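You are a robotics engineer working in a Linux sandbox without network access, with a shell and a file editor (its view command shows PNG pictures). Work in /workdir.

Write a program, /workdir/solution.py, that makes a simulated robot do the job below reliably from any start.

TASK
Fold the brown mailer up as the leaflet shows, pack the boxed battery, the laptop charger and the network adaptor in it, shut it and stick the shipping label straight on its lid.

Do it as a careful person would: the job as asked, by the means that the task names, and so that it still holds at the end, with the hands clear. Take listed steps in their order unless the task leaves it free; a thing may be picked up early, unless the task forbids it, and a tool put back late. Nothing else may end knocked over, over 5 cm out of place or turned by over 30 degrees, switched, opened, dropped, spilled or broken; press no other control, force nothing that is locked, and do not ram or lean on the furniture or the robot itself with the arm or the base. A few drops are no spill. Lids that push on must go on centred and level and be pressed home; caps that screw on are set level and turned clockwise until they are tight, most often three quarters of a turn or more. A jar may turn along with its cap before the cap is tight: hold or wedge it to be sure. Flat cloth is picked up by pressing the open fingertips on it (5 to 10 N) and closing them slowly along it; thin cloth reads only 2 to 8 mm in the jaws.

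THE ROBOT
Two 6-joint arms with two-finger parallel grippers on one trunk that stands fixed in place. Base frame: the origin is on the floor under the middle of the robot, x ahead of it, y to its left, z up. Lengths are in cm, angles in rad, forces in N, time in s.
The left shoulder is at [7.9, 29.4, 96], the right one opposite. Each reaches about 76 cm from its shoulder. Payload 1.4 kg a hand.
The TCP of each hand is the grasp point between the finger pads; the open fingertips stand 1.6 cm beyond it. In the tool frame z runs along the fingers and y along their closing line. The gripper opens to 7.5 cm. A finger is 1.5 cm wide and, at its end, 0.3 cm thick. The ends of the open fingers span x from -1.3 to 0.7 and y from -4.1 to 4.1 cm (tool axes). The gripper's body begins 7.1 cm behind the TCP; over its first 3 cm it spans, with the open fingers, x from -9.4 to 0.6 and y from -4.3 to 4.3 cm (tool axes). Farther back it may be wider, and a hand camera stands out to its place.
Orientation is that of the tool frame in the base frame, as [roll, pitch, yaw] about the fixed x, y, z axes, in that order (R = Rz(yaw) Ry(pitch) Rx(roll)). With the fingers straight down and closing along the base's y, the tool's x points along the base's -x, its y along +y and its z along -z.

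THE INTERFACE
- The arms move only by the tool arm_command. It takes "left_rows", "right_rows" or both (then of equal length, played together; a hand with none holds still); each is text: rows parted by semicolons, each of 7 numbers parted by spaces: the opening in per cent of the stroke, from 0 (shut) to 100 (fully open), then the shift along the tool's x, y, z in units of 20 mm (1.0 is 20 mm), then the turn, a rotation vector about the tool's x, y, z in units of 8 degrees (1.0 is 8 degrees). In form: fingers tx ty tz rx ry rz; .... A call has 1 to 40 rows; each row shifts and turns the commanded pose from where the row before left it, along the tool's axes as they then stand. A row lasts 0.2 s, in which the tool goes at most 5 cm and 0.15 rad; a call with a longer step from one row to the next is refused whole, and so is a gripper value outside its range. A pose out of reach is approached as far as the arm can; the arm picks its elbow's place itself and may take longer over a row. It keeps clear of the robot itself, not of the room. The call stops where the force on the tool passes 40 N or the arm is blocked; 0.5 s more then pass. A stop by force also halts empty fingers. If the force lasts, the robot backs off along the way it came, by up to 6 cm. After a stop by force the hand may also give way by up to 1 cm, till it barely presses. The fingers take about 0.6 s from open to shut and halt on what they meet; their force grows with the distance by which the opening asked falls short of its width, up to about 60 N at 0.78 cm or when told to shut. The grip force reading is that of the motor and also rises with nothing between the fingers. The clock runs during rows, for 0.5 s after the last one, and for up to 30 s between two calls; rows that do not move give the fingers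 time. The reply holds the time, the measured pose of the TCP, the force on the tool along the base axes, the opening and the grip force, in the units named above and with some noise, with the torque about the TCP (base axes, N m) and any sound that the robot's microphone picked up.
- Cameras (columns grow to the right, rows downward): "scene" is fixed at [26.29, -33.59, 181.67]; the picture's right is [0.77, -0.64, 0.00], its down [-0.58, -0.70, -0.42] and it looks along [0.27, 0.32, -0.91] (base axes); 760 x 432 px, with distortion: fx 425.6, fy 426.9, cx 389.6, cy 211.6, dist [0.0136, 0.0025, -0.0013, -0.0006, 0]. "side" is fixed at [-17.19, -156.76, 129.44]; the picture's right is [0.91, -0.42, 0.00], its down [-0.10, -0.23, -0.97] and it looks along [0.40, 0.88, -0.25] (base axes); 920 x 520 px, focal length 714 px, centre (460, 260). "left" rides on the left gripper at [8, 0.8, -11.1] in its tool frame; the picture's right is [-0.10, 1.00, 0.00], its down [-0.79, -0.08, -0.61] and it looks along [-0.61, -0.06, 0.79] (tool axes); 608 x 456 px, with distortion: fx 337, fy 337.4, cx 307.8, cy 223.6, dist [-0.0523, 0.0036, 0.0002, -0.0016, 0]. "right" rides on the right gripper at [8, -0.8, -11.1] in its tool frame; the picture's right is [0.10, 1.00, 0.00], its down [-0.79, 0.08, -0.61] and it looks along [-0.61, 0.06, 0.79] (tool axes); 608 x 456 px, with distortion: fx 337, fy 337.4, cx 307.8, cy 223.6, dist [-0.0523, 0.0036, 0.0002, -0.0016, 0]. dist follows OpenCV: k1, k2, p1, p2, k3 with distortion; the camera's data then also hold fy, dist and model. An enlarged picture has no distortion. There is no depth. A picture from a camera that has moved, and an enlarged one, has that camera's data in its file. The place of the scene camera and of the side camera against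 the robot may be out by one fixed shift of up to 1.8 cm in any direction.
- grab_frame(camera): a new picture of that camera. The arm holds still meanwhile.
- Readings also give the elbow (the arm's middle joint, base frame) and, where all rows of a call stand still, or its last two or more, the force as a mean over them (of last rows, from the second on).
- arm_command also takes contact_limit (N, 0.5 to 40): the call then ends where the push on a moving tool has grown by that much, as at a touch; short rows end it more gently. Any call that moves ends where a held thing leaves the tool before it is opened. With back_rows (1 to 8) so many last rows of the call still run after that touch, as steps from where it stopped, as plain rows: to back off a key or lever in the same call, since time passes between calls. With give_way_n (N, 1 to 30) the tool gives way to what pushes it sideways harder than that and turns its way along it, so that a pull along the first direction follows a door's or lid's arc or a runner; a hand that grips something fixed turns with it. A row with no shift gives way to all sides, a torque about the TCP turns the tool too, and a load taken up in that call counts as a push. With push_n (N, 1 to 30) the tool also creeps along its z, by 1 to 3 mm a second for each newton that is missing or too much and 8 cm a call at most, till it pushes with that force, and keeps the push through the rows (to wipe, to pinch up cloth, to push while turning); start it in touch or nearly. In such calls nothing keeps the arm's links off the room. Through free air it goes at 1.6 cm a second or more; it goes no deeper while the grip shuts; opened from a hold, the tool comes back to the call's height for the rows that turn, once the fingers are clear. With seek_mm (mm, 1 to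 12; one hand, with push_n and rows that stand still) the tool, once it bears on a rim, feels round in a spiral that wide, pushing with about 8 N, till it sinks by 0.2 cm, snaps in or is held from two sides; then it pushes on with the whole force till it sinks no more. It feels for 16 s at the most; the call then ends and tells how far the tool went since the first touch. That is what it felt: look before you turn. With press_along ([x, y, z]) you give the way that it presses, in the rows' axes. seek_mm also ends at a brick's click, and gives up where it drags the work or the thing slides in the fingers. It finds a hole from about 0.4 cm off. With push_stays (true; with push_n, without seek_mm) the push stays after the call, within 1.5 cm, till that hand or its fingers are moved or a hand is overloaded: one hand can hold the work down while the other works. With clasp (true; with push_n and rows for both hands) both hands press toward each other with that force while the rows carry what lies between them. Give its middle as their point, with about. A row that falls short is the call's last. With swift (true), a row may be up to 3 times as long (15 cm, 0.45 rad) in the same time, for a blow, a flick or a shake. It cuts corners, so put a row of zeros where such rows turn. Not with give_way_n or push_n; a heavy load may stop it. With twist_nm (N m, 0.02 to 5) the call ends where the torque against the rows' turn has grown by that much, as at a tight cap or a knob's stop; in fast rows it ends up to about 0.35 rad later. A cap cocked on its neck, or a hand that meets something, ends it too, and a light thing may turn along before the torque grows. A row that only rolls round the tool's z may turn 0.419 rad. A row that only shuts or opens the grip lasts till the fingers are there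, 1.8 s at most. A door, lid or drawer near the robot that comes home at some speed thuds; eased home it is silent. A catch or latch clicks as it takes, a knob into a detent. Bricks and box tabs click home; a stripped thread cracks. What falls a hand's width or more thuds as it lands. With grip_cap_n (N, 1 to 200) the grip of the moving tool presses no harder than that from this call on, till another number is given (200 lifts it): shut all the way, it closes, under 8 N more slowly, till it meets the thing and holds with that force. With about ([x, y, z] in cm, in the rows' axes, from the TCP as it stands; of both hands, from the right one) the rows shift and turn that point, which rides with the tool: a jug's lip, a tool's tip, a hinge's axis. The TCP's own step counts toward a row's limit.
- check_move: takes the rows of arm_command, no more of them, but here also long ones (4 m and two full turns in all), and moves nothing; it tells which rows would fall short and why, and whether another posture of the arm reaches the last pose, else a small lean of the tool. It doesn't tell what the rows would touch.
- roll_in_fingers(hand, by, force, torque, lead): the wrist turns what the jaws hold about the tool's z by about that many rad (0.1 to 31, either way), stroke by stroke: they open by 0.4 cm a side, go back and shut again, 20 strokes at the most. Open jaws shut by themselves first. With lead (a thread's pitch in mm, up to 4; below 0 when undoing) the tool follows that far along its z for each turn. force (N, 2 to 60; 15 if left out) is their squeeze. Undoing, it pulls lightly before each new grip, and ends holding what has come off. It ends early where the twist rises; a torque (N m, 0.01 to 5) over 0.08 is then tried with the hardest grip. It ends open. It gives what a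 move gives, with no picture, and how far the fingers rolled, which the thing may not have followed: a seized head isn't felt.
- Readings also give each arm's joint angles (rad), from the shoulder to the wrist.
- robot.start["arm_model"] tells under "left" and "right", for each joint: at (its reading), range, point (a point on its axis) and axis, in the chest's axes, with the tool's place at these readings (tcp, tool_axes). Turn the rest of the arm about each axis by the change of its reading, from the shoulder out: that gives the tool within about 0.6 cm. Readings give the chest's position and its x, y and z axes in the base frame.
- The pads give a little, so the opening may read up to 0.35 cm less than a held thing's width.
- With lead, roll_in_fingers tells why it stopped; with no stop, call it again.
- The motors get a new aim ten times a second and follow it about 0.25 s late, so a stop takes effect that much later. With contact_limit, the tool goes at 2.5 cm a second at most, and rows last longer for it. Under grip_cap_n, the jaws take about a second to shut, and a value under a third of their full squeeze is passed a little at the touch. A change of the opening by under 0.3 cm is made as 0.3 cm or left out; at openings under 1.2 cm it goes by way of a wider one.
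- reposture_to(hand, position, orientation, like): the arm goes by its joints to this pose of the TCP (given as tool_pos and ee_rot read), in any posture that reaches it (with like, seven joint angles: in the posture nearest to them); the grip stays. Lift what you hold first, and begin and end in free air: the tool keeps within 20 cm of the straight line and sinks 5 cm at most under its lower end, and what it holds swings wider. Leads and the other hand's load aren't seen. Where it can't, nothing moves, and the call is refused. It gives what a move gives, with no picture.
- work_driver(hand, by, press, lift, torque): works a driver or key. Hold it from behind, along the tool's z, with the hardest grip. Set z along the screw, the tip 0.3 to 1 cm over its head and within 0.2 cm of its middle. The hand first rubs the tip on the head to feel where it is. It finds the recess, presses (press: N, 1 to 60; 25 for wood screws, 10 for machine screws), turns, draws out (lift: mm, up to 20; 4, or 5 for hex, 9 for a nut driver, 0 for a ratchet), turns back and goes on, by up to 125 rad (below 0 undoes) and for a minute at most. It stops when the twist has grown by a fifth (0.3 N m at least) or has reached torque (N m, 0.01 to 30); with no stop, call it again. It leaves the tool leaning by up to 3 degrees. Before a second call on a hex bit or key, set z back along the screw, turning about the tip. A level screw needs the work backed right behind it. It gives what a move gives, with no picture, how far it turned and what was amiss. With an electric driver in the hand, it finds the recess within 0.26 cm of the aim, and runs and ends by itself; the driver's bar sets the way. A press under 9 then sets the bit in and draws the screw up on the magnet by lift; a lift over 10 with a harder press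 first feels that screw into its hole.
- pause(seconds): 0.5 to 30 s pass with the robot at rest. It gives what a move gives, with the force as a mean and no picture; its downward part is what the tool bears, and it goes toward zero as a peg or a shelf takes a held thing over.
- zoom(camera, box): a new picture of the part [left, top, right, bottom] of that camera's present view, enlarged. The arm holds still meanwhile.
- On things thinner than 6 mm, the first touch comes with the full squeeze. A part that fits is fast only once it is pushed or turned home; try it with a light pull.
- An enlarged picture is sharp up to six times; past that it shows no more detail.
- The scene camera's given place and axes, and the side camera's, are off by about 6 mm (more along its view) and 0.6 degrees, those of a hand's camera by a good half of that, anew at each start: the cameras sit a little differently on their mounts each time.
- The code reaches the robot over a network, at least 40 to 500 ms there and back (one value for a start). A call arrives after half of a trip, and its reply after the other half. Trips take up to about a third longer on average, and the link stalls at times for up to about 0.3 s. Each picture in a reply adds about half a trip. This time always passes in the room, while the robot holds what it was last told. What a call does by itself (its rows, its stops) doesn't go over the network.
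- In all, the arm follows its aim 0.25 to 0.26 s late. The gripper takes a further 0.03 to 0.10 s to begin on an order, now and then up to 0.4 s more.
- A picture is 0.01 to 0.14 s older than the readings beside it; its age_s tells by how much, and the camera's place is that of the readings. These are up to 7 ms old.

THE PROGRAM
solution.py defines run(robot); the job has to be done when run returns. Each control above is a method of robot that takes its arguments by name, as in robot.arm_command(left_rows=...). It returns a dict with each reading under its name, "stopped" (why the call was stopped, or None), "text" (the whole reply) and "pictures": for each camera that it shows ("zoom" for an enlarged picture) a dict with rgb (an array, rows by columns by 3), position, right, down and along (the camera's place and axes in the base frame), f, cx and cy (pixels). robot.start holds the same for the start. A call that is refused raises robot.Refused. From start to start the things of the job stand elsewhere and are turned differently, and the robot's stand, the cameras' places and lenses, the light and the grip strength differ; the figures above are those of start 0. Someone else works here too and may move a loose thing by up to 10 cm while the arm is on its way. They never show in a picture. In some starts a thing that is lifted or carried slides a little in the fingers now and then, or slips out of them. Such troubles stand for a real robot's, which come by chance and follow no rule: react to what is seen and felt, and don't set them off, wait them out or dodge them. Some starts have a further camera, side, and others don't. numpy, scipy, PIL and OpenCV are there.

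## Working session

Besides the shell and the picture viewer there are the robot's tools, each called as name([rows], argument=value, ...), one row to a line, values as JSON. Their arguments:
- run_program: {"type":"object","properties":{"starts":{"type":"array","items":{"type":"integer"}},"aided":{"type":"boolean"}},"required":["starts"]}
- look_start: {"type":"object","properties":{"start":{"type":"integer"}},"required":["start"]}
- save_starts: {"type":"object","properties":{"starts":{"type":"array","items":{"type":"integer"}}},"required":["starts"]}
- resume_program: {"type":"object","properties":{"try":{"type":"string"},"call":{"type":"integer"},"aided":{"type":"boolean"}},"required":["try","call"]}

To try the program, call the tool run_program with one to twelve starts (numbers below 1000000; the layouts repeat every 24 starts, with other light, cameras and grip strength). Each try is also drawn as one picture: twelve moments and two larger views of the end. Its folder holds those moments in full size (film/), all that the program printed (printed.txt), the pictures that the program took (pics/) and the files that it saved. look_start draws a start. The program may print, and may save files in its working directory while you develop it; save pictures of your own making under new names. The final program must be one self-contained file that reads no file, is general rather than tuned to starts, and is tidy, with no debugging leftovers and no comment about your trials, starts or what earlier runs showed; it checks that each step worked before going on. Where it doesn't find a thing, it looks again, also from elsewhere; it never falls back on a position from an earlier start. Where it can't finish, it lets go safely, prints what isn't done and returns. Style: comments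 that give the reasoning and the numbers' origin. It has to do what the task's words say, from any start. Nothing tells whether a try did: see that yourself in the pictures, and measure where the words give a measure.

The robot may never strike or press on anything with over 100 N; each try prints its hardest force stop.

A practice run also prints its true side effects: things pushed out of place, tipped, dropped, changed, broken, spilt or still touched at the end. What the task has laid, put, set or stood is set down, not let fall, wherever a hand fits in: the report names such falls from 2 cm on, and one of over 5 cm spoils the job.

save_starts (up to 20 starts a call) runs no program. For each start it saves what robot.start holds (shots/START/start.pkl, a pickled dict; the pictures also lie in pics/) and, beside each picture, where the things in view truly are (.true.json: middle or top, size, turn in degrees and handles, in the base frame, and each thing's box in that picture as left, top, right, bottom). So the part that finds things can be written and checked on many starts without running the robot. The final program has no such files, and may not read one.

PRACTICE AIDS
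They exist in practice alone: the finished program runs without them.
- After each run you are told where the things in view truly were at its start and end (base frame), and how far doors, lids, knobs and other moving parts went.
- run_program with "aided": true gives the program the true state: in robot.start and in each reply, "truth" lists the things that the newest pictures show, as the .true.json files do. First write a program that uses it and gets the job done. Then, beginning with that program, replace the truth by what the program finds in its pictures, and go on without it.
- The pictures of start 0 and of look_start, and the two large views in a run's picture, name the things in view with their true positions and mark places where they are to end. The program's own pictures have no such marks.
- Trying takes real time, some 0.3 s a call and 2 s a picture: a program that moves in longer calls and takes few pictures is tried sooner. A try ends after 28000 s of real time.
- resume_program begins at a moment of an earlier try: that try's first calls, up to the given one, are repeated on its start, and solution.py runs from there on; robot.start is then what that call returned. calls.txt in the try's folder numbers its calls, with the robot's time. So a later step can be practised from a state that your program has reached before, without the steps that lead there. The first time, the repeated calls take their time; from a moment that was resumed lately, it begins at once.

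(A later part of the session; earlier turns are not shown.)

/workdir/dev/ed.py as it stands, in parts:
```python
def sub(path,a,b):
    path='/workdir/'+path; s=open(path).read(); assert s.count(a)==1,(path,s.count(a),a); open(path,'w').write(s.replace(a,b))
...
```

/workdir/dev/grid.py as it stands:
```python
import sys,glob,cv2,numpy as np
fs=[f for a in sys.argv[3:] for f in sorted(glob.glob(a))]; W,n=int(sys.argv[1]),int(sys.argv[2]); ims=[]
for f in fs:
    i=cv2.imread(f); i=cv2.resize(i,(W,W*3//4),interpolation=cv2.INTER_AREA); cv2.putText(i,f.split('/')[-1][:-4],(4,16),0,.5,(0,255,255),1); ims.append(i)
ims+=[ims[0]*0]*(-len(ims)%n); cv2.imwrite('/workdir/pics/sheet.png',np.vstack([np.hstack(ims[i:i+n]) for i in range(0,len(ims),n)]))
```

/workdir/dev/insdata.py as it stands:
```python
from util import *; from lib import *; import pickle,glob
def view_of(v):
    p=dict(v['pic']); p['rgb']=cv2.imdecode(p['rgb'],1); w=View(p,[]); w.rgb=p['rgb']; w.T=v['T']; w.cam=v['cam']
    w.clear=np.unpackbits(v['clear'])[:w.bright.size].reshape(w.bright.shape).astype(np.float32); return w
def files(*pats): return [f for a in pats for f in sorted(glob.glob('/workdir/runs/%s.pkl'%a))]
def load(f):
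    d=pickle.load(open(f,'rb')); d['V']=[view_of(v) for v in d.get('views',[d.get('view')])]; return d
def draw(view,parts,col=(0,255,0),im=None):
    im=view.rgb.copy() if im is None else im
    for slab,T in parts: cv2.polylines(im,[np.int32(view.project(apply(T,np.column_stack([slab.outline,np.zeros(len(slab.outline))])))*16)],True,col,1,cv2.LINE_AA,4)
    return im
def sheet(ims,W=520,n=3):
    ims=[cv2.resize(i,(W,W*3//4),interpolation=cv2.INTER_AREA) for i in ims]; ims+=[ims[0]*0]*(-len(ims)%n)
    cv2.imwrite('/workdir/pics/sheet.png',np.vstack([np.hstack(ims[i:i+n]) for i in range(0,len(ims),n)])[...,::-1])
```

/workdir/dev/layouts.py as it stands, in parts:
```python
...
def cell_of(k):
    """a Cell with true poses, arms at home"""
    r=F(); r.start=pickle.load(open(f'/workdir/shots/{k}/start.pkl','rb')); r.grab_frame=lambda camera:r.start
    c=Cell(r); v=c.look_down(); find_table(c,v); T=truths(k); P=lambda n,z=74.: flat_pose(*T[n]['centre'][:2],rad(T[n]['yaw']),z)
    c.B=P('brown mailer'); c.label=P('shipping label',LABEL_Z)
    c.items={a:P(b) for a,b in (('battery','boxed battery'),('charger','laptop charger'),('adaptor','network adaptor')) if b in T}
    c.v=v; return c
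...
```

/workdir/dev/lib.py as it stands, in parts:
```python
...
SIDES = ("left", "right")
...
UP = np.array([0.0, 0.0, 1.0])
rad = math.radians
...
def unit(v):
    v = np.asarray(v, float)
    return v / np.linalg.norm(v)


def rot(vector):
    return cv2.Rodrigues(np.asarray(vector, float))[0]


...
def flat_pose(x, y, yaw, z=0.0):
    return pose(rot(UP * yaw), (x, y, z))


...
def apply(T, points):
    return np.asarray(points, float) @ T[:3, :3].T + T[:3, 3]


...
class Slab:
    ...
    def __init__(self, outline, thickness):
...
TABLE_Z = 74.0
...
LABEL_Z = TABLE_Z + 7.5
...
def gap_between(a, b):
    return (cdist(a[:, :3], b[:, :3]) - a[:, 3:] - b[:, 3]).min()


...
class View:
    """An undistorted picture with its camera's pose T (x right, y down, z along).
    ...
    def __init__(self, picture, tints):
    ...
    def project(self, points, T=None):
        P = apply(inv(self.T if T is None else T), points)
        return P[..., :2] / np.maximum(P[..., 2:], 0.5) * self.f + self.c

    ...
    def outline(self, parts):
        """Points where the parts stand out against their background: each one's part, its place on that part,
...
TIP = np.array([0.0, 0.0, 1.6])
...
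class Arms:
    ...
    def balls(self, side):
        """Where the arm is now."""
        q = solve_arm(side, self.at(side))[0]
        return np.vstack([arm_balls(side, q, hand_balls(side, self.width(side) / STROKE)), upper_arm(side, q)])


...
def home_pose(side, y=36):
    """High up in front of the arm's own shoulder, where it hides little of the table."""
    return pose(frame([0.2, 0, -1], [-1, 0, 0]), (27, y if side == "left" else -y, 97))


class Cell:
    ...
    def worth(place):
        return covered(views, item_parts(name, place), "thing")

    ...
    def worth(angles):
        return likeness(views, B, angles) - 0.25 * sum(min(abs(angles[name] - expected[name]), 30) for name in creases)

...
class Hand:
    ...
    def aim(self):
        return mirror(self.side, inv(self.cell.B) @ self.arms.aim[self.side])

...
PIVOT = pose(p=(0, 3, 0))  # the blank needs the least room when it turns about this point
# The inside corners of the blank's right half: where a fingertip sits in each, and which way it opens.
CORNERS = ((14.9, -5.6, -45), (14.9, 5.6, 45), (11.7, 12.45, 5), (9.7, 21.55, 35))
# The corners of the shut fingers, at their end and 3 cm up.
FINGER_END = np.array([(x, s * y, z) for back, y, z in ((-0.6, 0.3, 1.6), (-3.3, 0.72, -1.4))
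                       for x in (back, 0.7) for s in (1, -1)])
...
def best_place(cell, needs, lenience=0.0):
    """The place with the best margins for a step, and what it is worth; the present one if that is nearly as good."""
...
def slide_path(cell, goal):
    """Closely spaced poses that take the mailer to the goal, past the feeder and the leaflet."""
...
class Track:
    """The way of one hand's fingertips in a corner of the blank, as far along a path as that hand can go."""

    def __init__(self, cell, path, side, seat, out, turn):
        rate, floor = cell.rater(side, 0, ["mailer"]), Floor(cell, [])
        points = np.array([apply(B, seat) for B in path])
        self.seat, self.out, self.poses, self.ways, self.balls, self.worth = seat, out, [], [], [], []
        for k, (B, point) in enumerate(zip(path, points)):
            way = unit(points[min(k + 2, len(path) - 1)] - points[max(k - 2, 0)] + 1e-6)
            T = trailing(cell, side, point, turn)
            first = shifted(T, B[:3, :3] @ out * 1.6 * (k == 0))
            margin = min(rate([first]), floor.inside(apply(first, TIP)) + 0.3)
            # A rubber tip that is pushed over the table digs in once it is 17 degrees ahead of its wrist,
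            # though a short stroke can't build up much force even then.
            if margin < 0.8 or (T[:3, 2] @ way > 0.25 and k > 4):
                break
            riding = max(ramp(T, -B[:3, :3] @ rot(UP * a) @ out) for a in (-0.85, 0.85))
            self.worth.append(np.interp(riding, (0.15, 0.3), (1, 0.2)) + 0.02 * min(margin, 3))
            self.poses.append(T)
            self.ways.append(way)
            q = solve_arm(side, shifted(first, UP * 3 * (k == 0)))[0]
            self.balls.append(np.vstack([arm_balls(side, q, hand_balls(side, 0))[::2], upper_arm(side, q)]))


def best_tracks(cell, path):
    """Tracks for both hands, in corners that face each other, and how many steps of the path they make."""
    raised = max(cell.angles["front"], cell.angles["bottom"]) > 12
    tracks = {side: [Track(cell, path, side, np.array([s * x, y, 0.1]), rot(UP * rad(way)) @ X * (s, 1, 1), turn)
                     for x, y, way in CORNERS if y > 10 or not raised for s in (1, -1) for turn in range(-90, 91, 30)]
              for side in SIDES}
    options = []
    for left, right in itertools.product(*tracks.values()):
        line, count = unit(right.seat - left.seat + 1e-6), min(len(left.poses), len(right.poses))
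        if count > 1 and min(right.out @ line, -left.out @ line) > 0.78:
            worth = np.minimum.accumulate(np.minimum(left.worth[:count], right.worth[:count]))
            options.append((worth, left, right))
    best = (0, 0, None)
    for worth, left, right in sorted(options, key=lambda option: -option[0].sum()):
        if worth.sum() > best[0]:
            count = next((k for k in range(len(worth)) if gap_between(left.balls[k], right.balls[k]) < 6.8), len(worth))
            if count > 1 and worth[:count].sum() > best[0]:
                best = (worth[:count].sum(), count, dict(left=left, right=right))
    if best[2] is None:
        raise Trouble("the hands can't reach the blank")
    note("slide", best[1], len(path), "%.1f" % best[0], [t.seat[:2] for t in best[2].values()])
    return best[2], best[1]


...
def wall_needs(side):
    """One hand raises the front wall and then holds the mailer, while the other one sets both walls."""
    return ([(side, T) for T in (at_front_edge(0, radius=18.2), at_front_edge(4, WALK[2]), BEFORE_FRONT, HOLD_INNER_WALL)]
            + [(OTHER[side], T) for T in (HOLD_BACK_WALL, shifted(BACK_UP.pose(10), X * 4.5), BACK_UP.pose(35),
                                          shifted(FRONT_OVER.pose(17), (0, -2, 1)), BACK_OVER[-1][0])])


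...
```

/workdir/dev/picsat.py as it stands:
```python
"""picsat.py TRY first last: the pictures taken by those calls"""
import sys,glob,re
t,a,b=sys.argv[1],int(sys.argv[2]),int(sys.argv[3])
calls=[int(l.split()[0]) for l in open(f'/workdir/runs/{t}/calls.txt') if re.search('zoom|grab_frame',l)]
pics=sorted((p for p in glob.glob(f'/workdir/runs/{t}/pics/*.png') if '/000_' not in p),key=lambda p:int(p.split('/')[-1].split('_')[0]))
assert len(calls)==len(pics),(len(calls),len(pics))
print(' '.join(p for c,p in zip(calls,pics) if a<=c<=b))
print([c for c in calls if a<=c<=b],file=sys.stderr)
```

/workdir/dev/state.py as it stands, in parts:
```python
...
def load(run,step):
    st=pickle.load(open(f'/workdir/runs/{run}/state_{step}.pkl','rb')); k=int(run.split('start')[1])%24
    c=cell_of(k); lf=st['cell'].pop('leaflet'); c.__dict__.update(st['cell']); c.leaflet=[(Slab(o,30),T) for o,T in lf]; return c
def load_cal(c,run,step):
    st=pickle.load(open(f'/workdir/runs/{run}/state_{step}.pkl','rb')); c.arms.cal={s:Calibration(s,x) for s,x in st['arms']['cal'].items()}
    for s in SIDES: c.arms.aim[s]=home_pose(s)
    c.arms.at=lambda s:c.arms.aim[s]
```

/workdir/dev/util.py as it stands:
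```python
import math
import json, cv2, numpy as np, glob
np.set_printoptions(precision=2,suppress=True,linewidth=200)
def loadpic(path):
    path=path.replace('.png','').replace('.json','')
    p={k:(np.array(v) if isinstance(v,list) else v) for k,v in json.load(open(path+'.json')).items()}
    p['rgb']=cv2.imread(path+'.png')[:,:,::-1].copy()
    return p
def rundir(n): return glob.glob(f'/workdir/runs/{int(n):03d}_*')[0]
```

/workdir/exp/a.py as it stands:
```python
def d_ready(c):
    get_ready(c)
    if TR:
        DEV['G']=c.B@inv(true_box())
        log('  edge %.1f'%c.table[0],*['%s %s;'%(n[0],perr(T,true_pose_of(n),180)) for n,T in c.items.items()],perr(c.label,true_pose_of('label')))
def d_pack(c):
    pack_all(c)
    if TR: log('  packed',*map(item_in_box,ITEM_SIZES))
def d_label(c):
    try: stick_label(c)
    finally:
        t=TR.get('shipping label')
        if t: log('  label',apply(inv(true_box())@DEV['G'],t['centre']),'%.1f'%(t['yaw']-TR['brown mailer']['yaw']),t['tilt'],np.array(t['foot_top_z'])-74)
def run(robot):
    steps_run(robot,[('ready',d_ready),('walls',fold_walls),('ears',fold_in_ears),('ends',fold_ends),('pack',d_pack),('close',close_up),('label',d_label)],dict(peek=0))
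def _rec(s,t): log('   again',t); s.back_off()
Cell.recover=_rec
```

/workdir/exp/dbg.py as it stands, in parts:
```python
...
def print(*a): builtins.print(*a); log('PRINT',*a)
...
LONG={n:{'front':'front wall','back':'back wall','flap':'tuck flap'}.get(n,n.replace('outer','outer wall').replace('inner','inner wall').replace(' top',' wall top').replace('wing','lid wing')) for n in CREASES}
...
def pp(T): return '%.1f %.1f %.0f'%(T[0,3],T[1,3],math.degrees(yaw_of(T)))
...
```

View /workdir/pics/sheet.png

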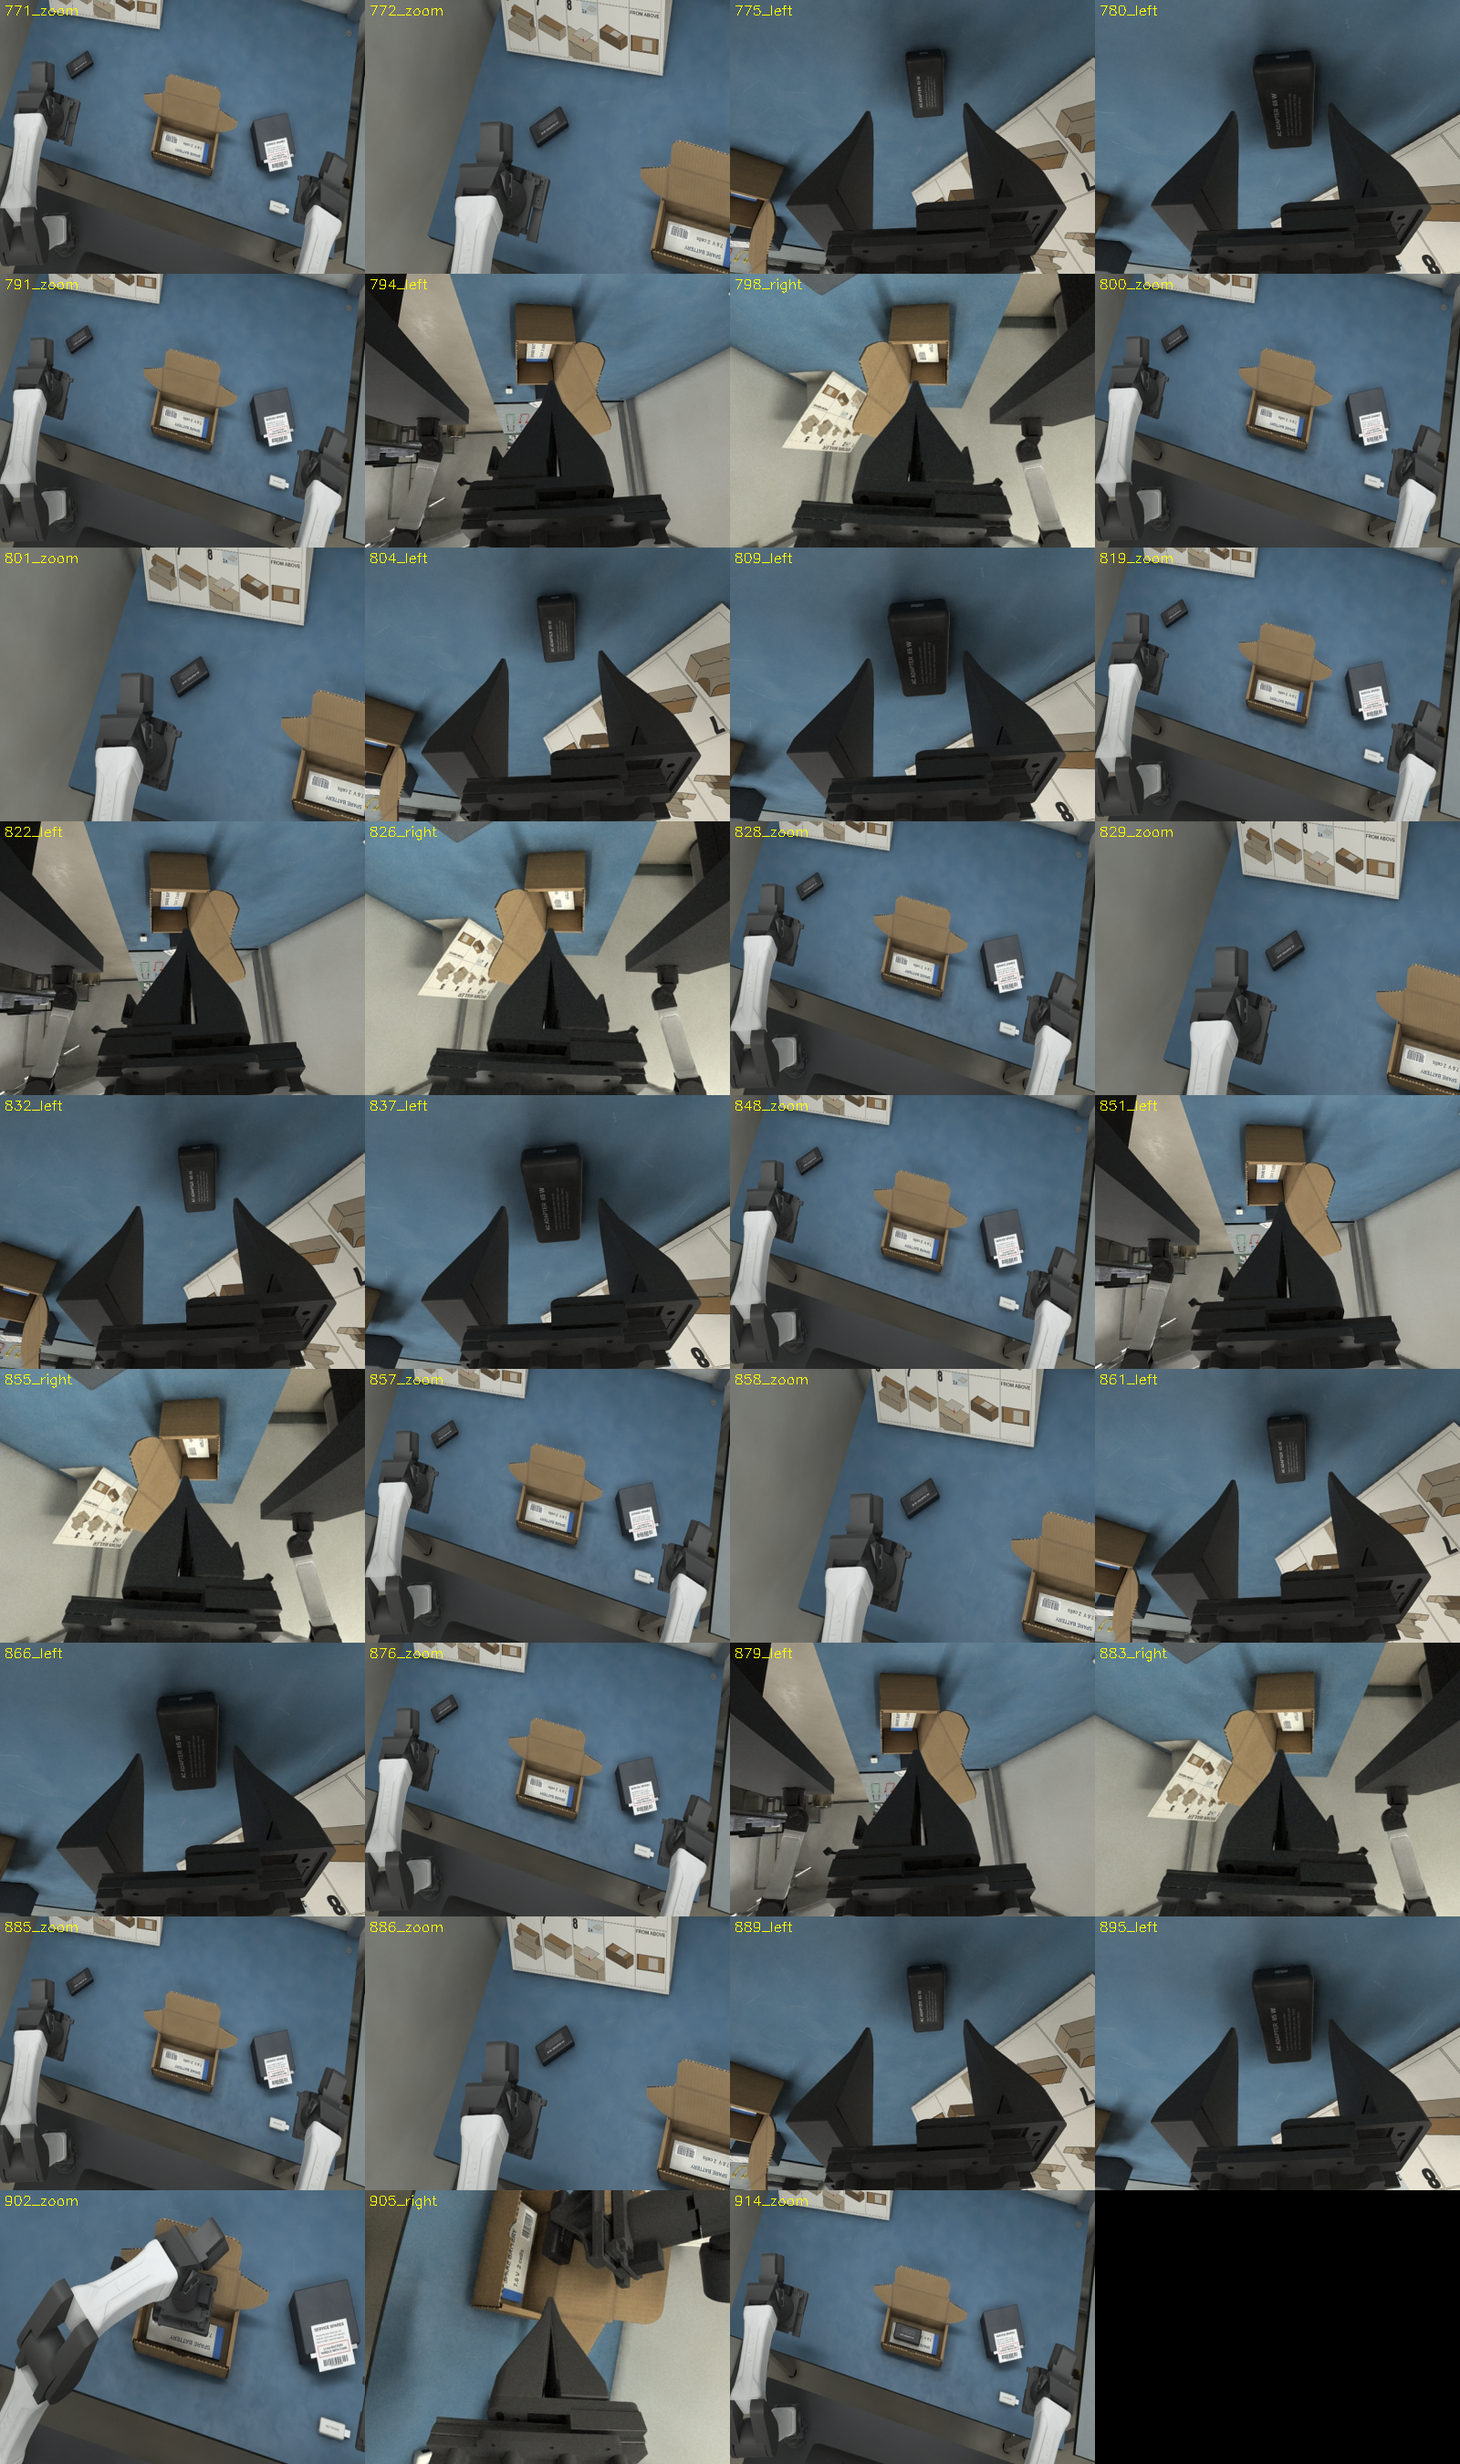

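```bash
cd /workdir; python3 build.py exp/dbg.py exp/trk.py exp/a.py >/dev/null; cat dev/state.py | head -40; cat > /tmp/v1.py <<'E'
from state import *
import lib,time,sys
np.set_printoptions(precision=1,suppress=True,linewidth=200)
lib.note=lambda *a: None
def show(c,tag):
    for s in SIDES: c.arms.aim[s]=home_pose(s)
    c.arms.at=lambda s:c.arms.aim[s]; c.items={}
    side=max(SIDES,key=lambda s:best_place(c,wall_needs(s))[1]); goal,w=best_place(c,wall_needs(side)); print(tag,pp(c.B),'->',pp(goal),side)
    for n in range(9):
        if np.linalg.norm(goal-c.B)<1e-3: break
        try: path=slide_path(c,goal); tr,count=best_tracks(c,path[:26])
        except Trouble as e: print('    ',e); break
        txt=[]
        for t in tr.values():
            ac=[np.ptp(FINGER_END[:4]@T[:3,:3].T@B[:3,:3]@np.cross(UP,t.out)) for T,B in zip(t.poses[:count],path)]
            txt.append('%s w%.1f'%(t.seat[:2],min(t.worth[:count]))+(' across %s'%np.array(ac)[[0,count//2,-1]] if abs(t.seat[1]-12.45)<.1 else ''))
        c.B=path[count-1]; print('    ',count,'of',len(path),*txt)
if __name__=='__main__':
    c=cell_of(11); c.B=flat_pose(40.3,-12.5,rad(32),TABLE_Z); c.label=flat_pose(43.4,-39.2,rad(-81),LABEL_Z); print(pp(cell_of(11).B),pp(cell_of(11).label)); show(c,131)
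    for t in ('153_start39','153_start43','154_start63','172_start111'): show(load(t,'ready'),t)
E
dev/py /tmp/v1.py
```

```text
from layouts import *
pp=lambda T:"%.1f %.1f %.0f"%(T[0,3],T[1,3],math.degrees(yaw_of(T)))
def load(run,step):
    st=pickle.load(open(f'/workdir/runs/{run}/state_{step}.pkl','rb')); k=int(run.split('start')[1])%24
    c=cell_of(k); lf=st['cell'].pop('leaflet'); c.__dict__.update(st['cell']); c.leaflet=[(Slab(o,30),T) for o,T in lf]; return c
def load_cal(c,run,step):
    st=pickle.load(open(f'/workdir/runs/{run}/state_{step}.pkl','rb')); c.arms.cal={s:Calibration(s,x) for s,x in st['arms']['cal'].items()}
    for s in SIDES: c.arms.aim[s]=home_pose(s)
    c.arms.at=lambda s:c.arms.aim[s]
40.3 -12.5 32 43.4 -39.2 -81
131 40.3 -12.5 32 -> 39.0 0.0 -89 left
     13 of 32 [ 9.7 21.6] w1.1 [-14.9  -5.6] w1.0
     20 of 20 [-14.9   5.6] w1.1 [14.9 -5.6] w1.1
153_start39 51.2 15.6 55 -> 42.0 5.0 -96 left
     19 of 45 [14.9  5.6] w1.1 [-14.9  -5.6] w1.0
     26 of 27 [-11.7  12.4] w1.0 across [1.4 1.4 0.8] [14.9 -5.6] w0.5
     2 of 2 [-14.9  -5.6] w1.1 [14.9  5.6] w1.1
153_start43 48.9 1.6 123 -> 40.5 -2.5 -89 left
     25 of 35 [14.9 -5.6] w1.0 [-11.7  12.4] w1.1 across [1.4 0.7 1.3]
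     11 of 11 [-14.9  -5.6] w1.1 [14.9  5.6] w1.1
154_start63 51.1 15.3 55 -> 42.0 5.0 -96 left
     18 of 45 [14.9  5.6] w1.1 [-14.9  -5.6] w1.0
     the hands can't reach the blank
172_start111 51.3 15.6 55 -> 42.0 5.0 -96 left
     19 of 45 [14.9  5.6] w1.1 [-14.9  -5.6] w1.0
     21 of 27 [-9.7 21.6] w1.0 [14.9 -5.6] w0.5
     7 of 7 [-14.9  -5.6] w1.1 [14.9  5.6] w1.1
```

```bash
cd /workdir; cat > /tmp/v2.py <<'E'
from insdata import *
import json
from PIL import Image
P='/workdir/runs/173_start131/pics/'
ims=[]
for n in ('099_zoom','102_scene','107_scene'):
    j=json.load(open(P+n+'.json')); j['rgb']=np.array(Image.open(P+n+'.png').convert('RGB')); v=View(j,[]); im=j['rgb'].copy()
    for y in (36,18):
        u=v.project(apply(home_pose('left',y),TIP)); cv2.circle(im,np.int32(u).tolist(),5,(255,0,0) if y==36 else (0,255,0),-1)
    ims.append(im)
print(home_pose('left').round(2))
sheet(ims,600,3)
E
dev/py /tmp/v2.py; grep -n "def home_pose" -A5 src/*
```

```text
[[-0.98  0.    0.2  27.  ]
 [ 0.    1.    0.   36.  ]
 [-0.2   0.   -0.98 97.  ]
 [ 0.    0.    0.    1.  ]]
src/40_cell.py:6:def home_pose(side, y=36):
src/40_cell.py-7-    """High up in front of the arm's own shoulder, where it hides little of the table."""
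src/40_cell.py-8-    return pose(frame([0.2, 0, -1], [-1, 0, 0]), (27, y if side == "left" else -y, 97))
src/40_cell.py-9-
src/40_cell.py-10-
src/40_cell.py-11-class Cell:
```

View /workdir/pics/sheet.png

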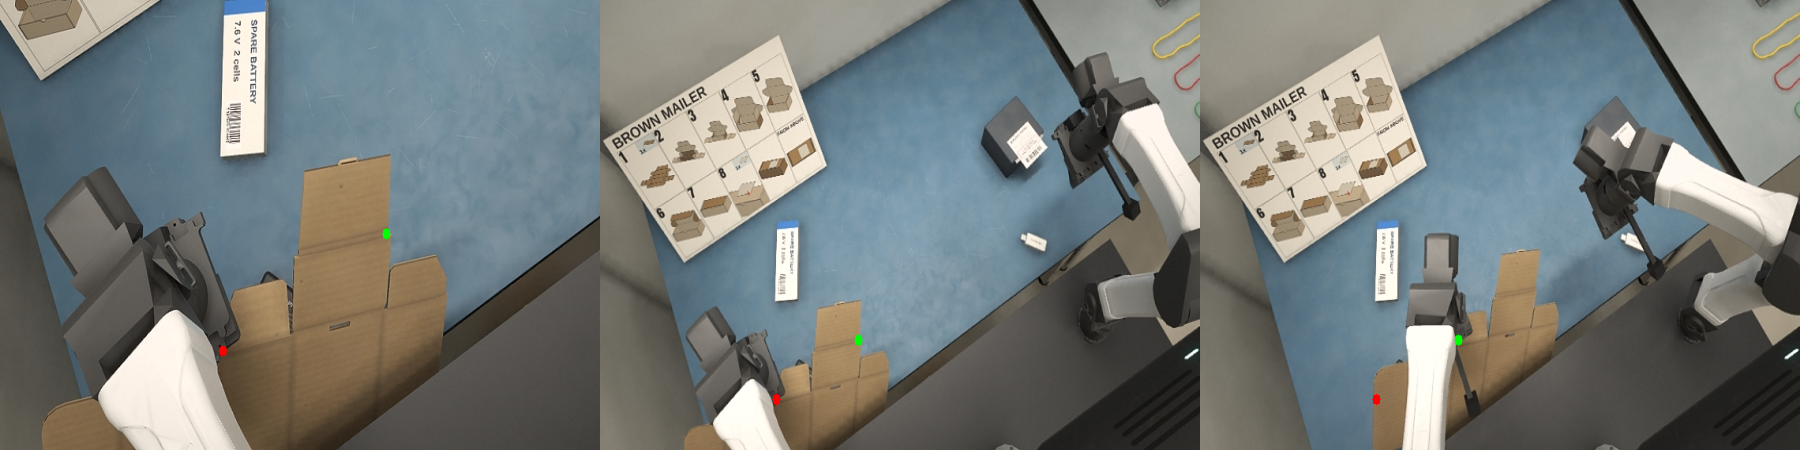

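```bash
cd /workdir; cat > /tmp/e.py <<'E'
from ed import *
sub('src/56_place.py','''# The inside corners of the blank's right half: where a fingertip sits in each, and which way it opens.
CORNERS = ((14.9, -5.6, -45), (14.9, 5.6, 45), (11.7, 12.45, 5), (9.7, 21.55, 35))''',
'''# The inside corners of the blank's right half: where a fingertip sits in each, which way it opens, and how wide
# the slit behind it is. A fingertip that fits into that slit wedges there, and takes the blank along when it rises.
CORNERS = ((14.9, -5.6, -45, 0.2), (14.9, 5.6, 45, 0.2), (11.7, 12.45, 5, 1.1), (9.7, 21.55, 35, 0))''')
sub('src/56_place.py','def __init__(self, cell, path, side, seat, out, turn):','def __init__(self, cell, path, side, seat, out, slit, turn):')
sub('src/56_place.py','''            if margin < 0.8 or (T[:3, 2] @ way > 0.25 and k > 4):
                break
''','''            if margin < 0.8 or (T[:3, 2] @ way > 0.25 and k > 4):
                break
            if np.ptp(FINGER_END[:4] @ T[:3, :3].T @ B[:3, :3] @ np.cross(UP, out)) < slit + 0.15:
                break
''')
sub('src/56_place.py','''@ X * (s, 1, 1), turn)
                     for x, y, way in CORNERS''','''@ X * (s, 1, 1), slit, turn)
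                     for x, y, way, slit in CORNERS''')
E
cp dev/lib.py /tmp/lib_old.py; cd dev; PYTHONPATH=. python3 /tmp/e.py; cd ..; python3 build.py exp/dbg.py exp/trk.py exp/a.py >/dev/null; cat > /tmp/v3.py <<'E'
from state import *
import lib,time,sys,glob
from multiprocessing import Pool
lib.note=lambda *a: None
def sim(a):
    t,seed=a; rng=np.random.default_rng(seed); c=load(t,'ready'); load_cal(c,t,'ready'); c.items={}
    if seed: c.B=c.B@flat_pose(*rng.normal(0,(.4,.4,.01)))
    side=max(SIDES,key=lambda s:best_place(c,wall_needs(s))[1]); out=[]
    for n in range(12):
        goal=best_place(c,wall_needs(side),0.4*min(n,3))[0]
        if goal is c.B: return t,seed,' '.join(out)
        try: path=slide_path(c,goal); tr,count=best_tracks(c,path[:26])
        except Trouble as e: return t,seed,' '.join(out)+' FAIL '+pp(c.B)+str(e)[:20]
        c.B=path[count-1]@flat_pose(*rng.normal(0,(.8,.8,.05))); out.append('%d/%d%s'%(count,len(path),''.join({5.6:'',12.45:'V',21.55:'N'}[abs(x.seat[1])] for x in tr.values())))
    return t,seed,' '.join(out)+' LONG'
def tries():
    T={}
    for f in sorted(glob.glob('/workdir/runs/1[4-7]*/state_ready.pkl')):
        t=f.split('/')[3]; T[int(t.split('start')[1])%24]=t
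    return T
if __name__=='__main__':
    T=tries(); ks=list(map(int,sys.argv[2:])) or sorted(T); n=int(sys.argv[1])
    for r in Pool(2).imap(sim,[(T[k],s) for k in ks for s in range(n)]): print(int(r[0].split('start')[1])%24,*r,flush=True)
E
time dev/py /tmp/v3.py 1
```

```text
0 172_start96 0 11/11
1 172_start97 0 11/11 2/2
2 172_start98 0 3/3
3 172_start99 0 5/5 2/2
4 172_start100 0 7/7
5 172_start101 0 6/6
6 154_start30 0 9/9
8 172_start104 0 11/11
9 172_start105 0 10/10
10 172_start106 0 8/8
11 154_start59 0 13/38N 26/26
12 144_start12 0 18/40N 17/23V 7/7
14 172_start110 0 14/14
15 172_start111 0 19/45 21/27N 8/8
16 154_start40 0 5/5 2/2
17 153_start41 0 12/12
18 153_start42 0 26/37 10/10
19 154_start67 0 19/35N 17/17
20 172_start116 0 10/10
21 153_start45 0 6/6
22 154_start70 0 6/6
23 153_start47 0 9/9 2/2
real	0m37.120s
user	1m7.124s
sys	0m0.551s
```

```bash
cd /workdir; ls -d runs/*_start{7,13,31,37,55,61,79,85}/state_ready.pkl 2>/dev/null | tail -4; time dev/py /tmp/v3.py 10 11 12 15 18 19
```

```text
runs/131_start7/state_ready.pkl
runs/135_start13/state_ready.pkl
11 154_start59 0 13/38N 26/26
11 154_start59 1 13/38N 25/25
11 154_start59 2 13/38N 25/25
11 154_start59 3 14/38N 25/25
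11 154_start59 4 13/38N 26/26
11 154_start59 5 9/38V 26/30
11 154_start59 6 12/37N 26/26
11 154_start59 7 13/38N 25/25
11 154_start59 8 9/38V 24/32N 10/10
11 154_start59 9 13/38N 25/25
12 144_start12 0 18/40N 17/23V 7/7
12 144_start12 1 18/39N 22/22
12 144_start12 2 18/40N 23/23
12 144_start12 3 17/40N 25/25
12 144_start12 4 17/39VN 18/24V 8/8 3/3
12 144_start12 5 18/40N 17/22V 6/6
12 144_start12 6 18/40N 17/22V 7/7
12 144_start12 7 18/40N 24/24
12 144_start12 8 18/40N 24/24
12 144_start12 9 18/40N 17/22V 7/7
15 172_start111 0 19/45 21/27N 8/8
15 172_start111 1 19/45 FAIL 39.7 8.9 7the hands can't reac
15 172_start111 2 19/45 FAIL 38.7 9.5 9the hands can't reac
15 172_start111 3 26/45N 20/20
15 172_start111 4 19/45 20/26N 7/7
15 172_start111 5 19/45 21/27N 8/8
15 172_start111 6 26/42V 19/19
15 172_start111 7 19/45 20/26N 7/7
15 172_start111 8 18/45 21/27N 8/8
15 172_start111 9 18/45 22/28N 7/7
18 153_start42 0 26/37 10/10
18 153_start42 1 26/37 10/10
18 153_start42 2 26/38 15/15
18 153_start42 3 26/31 7/7
18 153_start42 4 26/39 13/13
18 153_start42 5 26/37 9/9
18 153_start42 6 26/38 14/14
18 153_start42 7 26/38 13/13
18 153_start42 8 26/37 10/10
18 153_start42 9 26/38 12/12
19 154_start67 0 19/35N 17/17
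19 154_start67 1 19/35N 18/18
19 154_start67 2 16/38V 19/19
19 154_start67 3 17/39N 16/21N 8/8
19 154_start67 4 19/35N 17/17
19 154_start67 5 19/35N 18/18
19 154_start67 6 19/35N 17/17 3/3
19 154_start67 7 19/35N 18/18
19 154_start67 8 19/35N 17/17 3/3
19 154_start67 9 19/35N 18/18
real	1m58.344s
user	3m42.426s
sys	0m0.815s
```

```bash
cd /workdir; cat > /tmp/v4.py <<'E'
from state import *
import lib
np.set_printoptions(precision=1,suppress=True,linewidth=200)
t='172_start111'; c=load(t,'ready'); load_cal(c,t,'ready'); c.items={}; print('table',np.array(c.table),'label',pp(c.label),[s.outline.round() for s,_ in c.leaflet][0].tolist())
for x in ((39.7,8.9,7),(38.7,9.5,9)):
    c.B=flat_pose(x[0],x[1],rad(x[2]),TABLE_Z); goal=best_place(c,wall_needs('left'),.4)[0]; path=slide_path(c,goal)[:26]; print(x,'->',pp(goal),pp(path[4]))
    tracks={side:[(turn,Track(c,path,side,np.array([s*x,y,.1]),rot(UP*rad(way))@X*(s,1,1),slit,turn)) for x,y,way,slit in CORNERS for s in (1,-1) for turn in range(-90,91,30)] for side in SIDES}
    for side in SIDES:
        d={}
        for turn,tr in tracks[side]:
            if len(tr.poses)>1: d.setdefault(tuple(tr.seat[:2].round().tolist()),[]).append((turn,len(tr.poses)))
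        print(side,d)
    d={}
    for (a,l),(b,r) in itertools.product(*tracks.values()):
        line=unit(r.seat-l.seat+1e-6); n=min(len(l.poses),len(r.poses)); f=min(r.out@line,-l.out@line)
        if n>1 and f>.6:
            k=(tuple(l.seat[:2].round().tolist()),tuple(r.seat[:2].round().tolist()),round(float(f),2)); d[k]=max(d.get(k,-9),round(float(min(gap_between(l.balls[j],r.balls[j]) for j in (0,1))),1))
    print(d)
E
dev/py /tmp/v4.py
```

```text
table [ 26.   95.3 -52.3  66. ] label 46.5 -30.0 -96 [[96.0, 63.0], [72.0, 63.0], [72.0, 24.0], [96.0, 24.0]]
(39.7, 8.9, 7) -> 42.0 5.0 -96 39.7 7.8 -8
left {(15.0, -6.0): [(-90, 26), (-60, 26), (-30, 26), (0, 26), (30, 26), (60, 26), (90, 26)], (15.0, 6.0): [(-90, 26), (-60, 26), (-30, 26), (0, 26), (30, 26), (60, 26), (90, 26)], (12.0, 12.0): [(-90, 26), (-60, 26), (30, 6), (60, 17), (90, 26)], (10.0, 22.0): [(-90, 12), (-60, 12), (-30, 12), (0, 12), (30, 12), (60, 12), (90, 12)]}
right {(15.0, -6.0): [(-90, 26), (-60, 26), (-30, 26), (0, 26), (30, 26), (60, 26), (90, 26)], (15.0, 6.0): [(-90, 26), (-60, 26), (60, 26), (90, 26)]}
{((15.0, -6.0), (15.0, 6.0), 0.71): 1.1, ((15.0, 6.0), (15.0, -6.0), 0.71): 7.7}
(38.7, 9.5, 9) -> 42.0 5.0 -96 38.9 8.4 -6
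left {(15.0, -6.0): [(-90, 26), (-60, 26), (-30, 26), (0, 26), (30, 26), (60, 26), (90, 26)], (15.0, 6.0): [(-90, 26), (-60, 26), (-30, 26), (0, 26), (30, 26), (60, 26), (90, 26)], (12.0, 12.0): [(-90, 26), (-60, 26), (30, 7), (60, 18), (90, 26)], (10.0, 22.0): [(-90, 13), (-60, 13), (-30, 13), (0, 13), (30, 13), (60, 13), (90, 13)]}
right {(15.0, -6.0): [(-90, 26), (-60, 26), (-30, 26), (0, 26), (30, 26), (60, 26), (90, 26)], (15.0, 6.0): [(-90, 26), (-60, 26), (60, 26), (90, 26)]}
{((15.0, -6.0), (15.0, 6.0), 0.71): 1.2, ((15.0, 6.0), (15.0, -6.0), 0.71): 7.8}
```

```bash
cd /workdir; sed -n 196,230p runs/173_start137/calls.txt | awk '{printf "%s:%s:%s ", $1,$2,substr($4,1,4)}'; echo; sed -n 478,516p runs/173_start143/calls.txt | awk '{printf "%s:%s:%s ", $1,$2,substr($4,1,4)}'; echo; python3 dev/grid.py 400 4 $(python3 dev/picsat.py 173_start137 200 236 | cut -d' ' -f1-4) $(python3 dev/picsat.py 173_start143 475 520 | cut -d' ' -f1-8)
```

```text
196:405.3:arm_ 197:408.1:arm_ 198:412.7:arm_ 199:419.3:arm_ 200:419.4:zoom 201:426.4:arm_ 202:433.8:arm_ 203:435.0:arm_ 204:436.0:arm_ 205:437.0:arm_ 206:438.0:arm_ 207:439.4:arm_ 208:441.8:arm_ 209:443.8:arm_ 210:445.8:arm_ 211:448.6:arm_ 212:453.2:arm_ 213:459.9:arm_ 214:459.9:zoom 215:466.8:arm_ 216:474.2:arm_ 217:475.4:arm_ 218:476.4:arm_ 219:477.4:arm_ 220:478.4:arm_ 221:479.4:arm_ 222:481.0:arm_ 223:482.2:arm_ 224:482.9:repo 225:483.7:repo 226:484.5:arm_ 227:486.9:arm_ 228:490.8:arm_ 229:491.5:arm_ 230:493.9:arm_ 
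478:1051.7:arm_ 479:1058.2:arm_ 480:1058.3:zoom 481:1062.6:arm_ 482:1063.7:paus 483:1063.8:grab 484:1067.8:arm_ 485:1071.2:arm_ 486:1072.3:paus 487:1072.4:grab 488:1076.0:arm_ 489:1081.7:arm_ 490:1083.2:arm_ 491:1084.8:arm_ 492:1086.8:arm_ 493:1090.5:arm_ 494:1094.3:arm_ 495:1098.5:arm_ 496:1102.2:arm_ 497:1103.6:arm_ 498:1105.0:arm_ 499:1106.6:arm_ 500:1107.8:arm_ 501:1109.1:arm_ 502:1110.6:arm_ 503:1111.6:arm_ 504:1114.5:arm_ 505:1115.3:arm_ 506:1116.1:repo 507:1117.0:repo 508:1117.8:arm_ 509:1119.0:arm_ 510:1121.4:arm_ 511:1125.5:arm_ 512:1126.3:arm_ 513:1127.8:arm_ 514:1130.2:arm_ 515:1134.4:arm_ 516:1134.5:zoom [200, 214, 232, 235, 236]
[480, 483, 487, 516, 519]
```

View /workdir/pics/sheet.png

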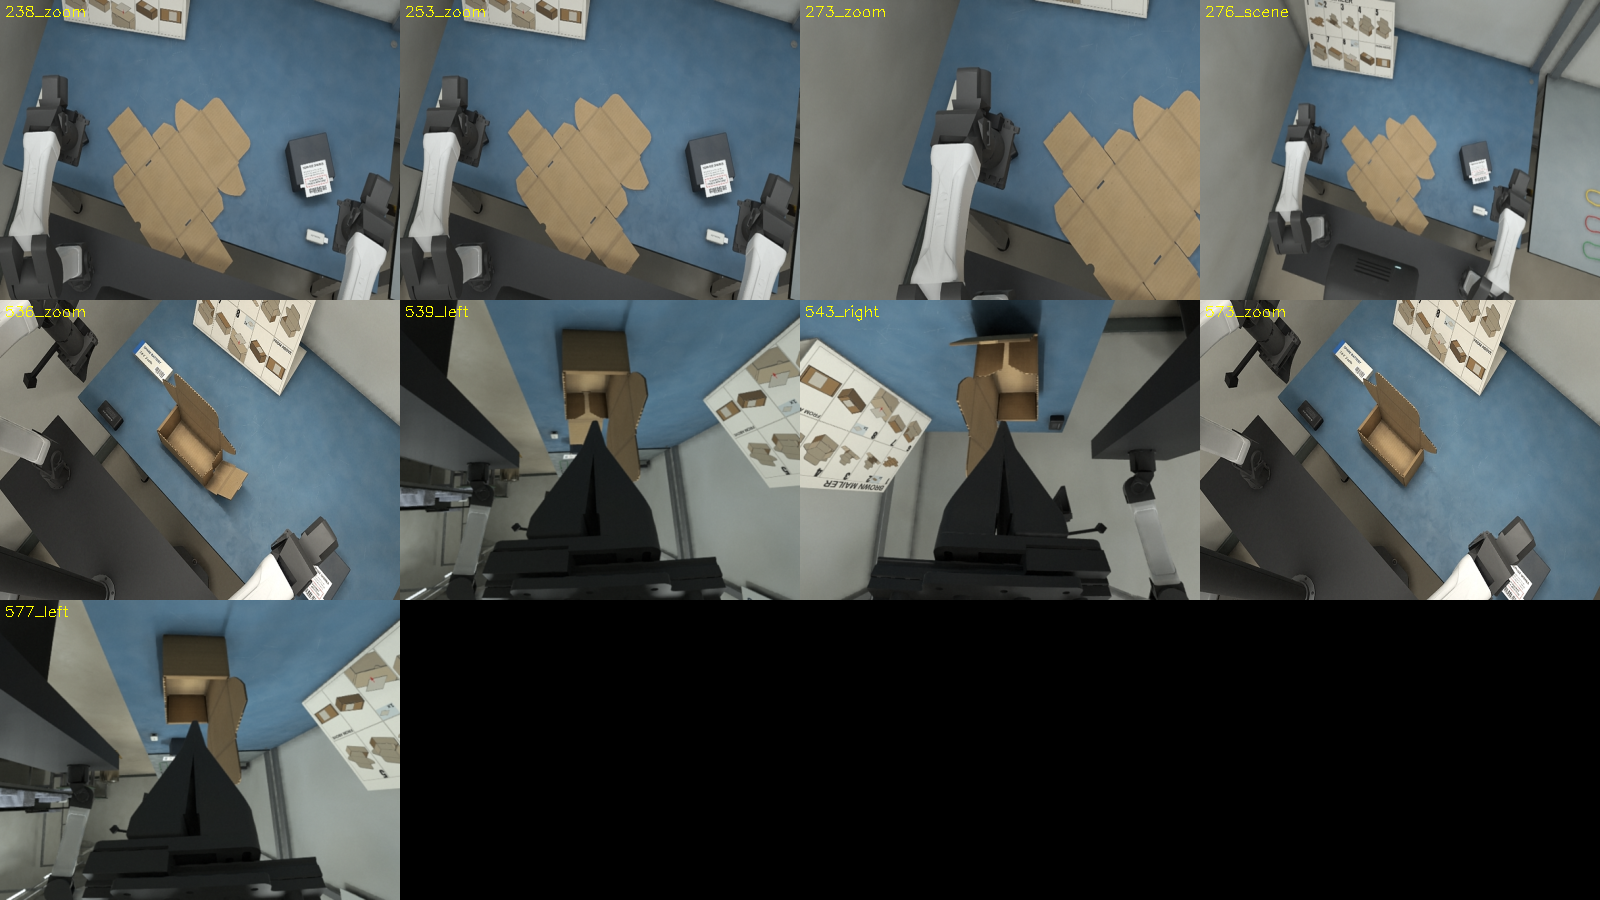

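```bash
cd /workdir; ls; ls src; wc -l src/*; ls -la solution.py old/solution_173.py; ls runs | tail -5
```

```text
build.py
dev
exp
old
pics
runs
shots
solution.py
src
start0
10_geom.py
20_mailer.py
25_body.py
28_vision.py
30_motion.py
40_cell.py
45_survey.py
48_track.py
50_hand.py
53_items.py
56_place.py
60_fold.py
65_pack.py
70_close.py
80_label.py
90_run.py
   211 src/10_geom.py
    84 src/20_mailer.py
    68 src/25_body.py
   192 src/28_vision.py
   196 src/30_motion.py
   188 src/40_cell.py
   257 src/45_survey.py
   126 src/48_track.py
   169 src/50_hand.py
   210 src/53_items.py
   240 src/56_place.py
   420 src/60_fold.py
   104 src/65_pack.py
   154 src/70_close.py
   158 src/80_label.py
    49 src/90_run.py
  2826 total
-rw-r--r-- 1 agent agent 135508 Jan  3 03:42 old/solution_173.py
-rw-r--r-- 1 agent agent 147270 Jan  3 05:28 solution.py
173_start138
173_start139
173_start141
173_start142
173_start143
```

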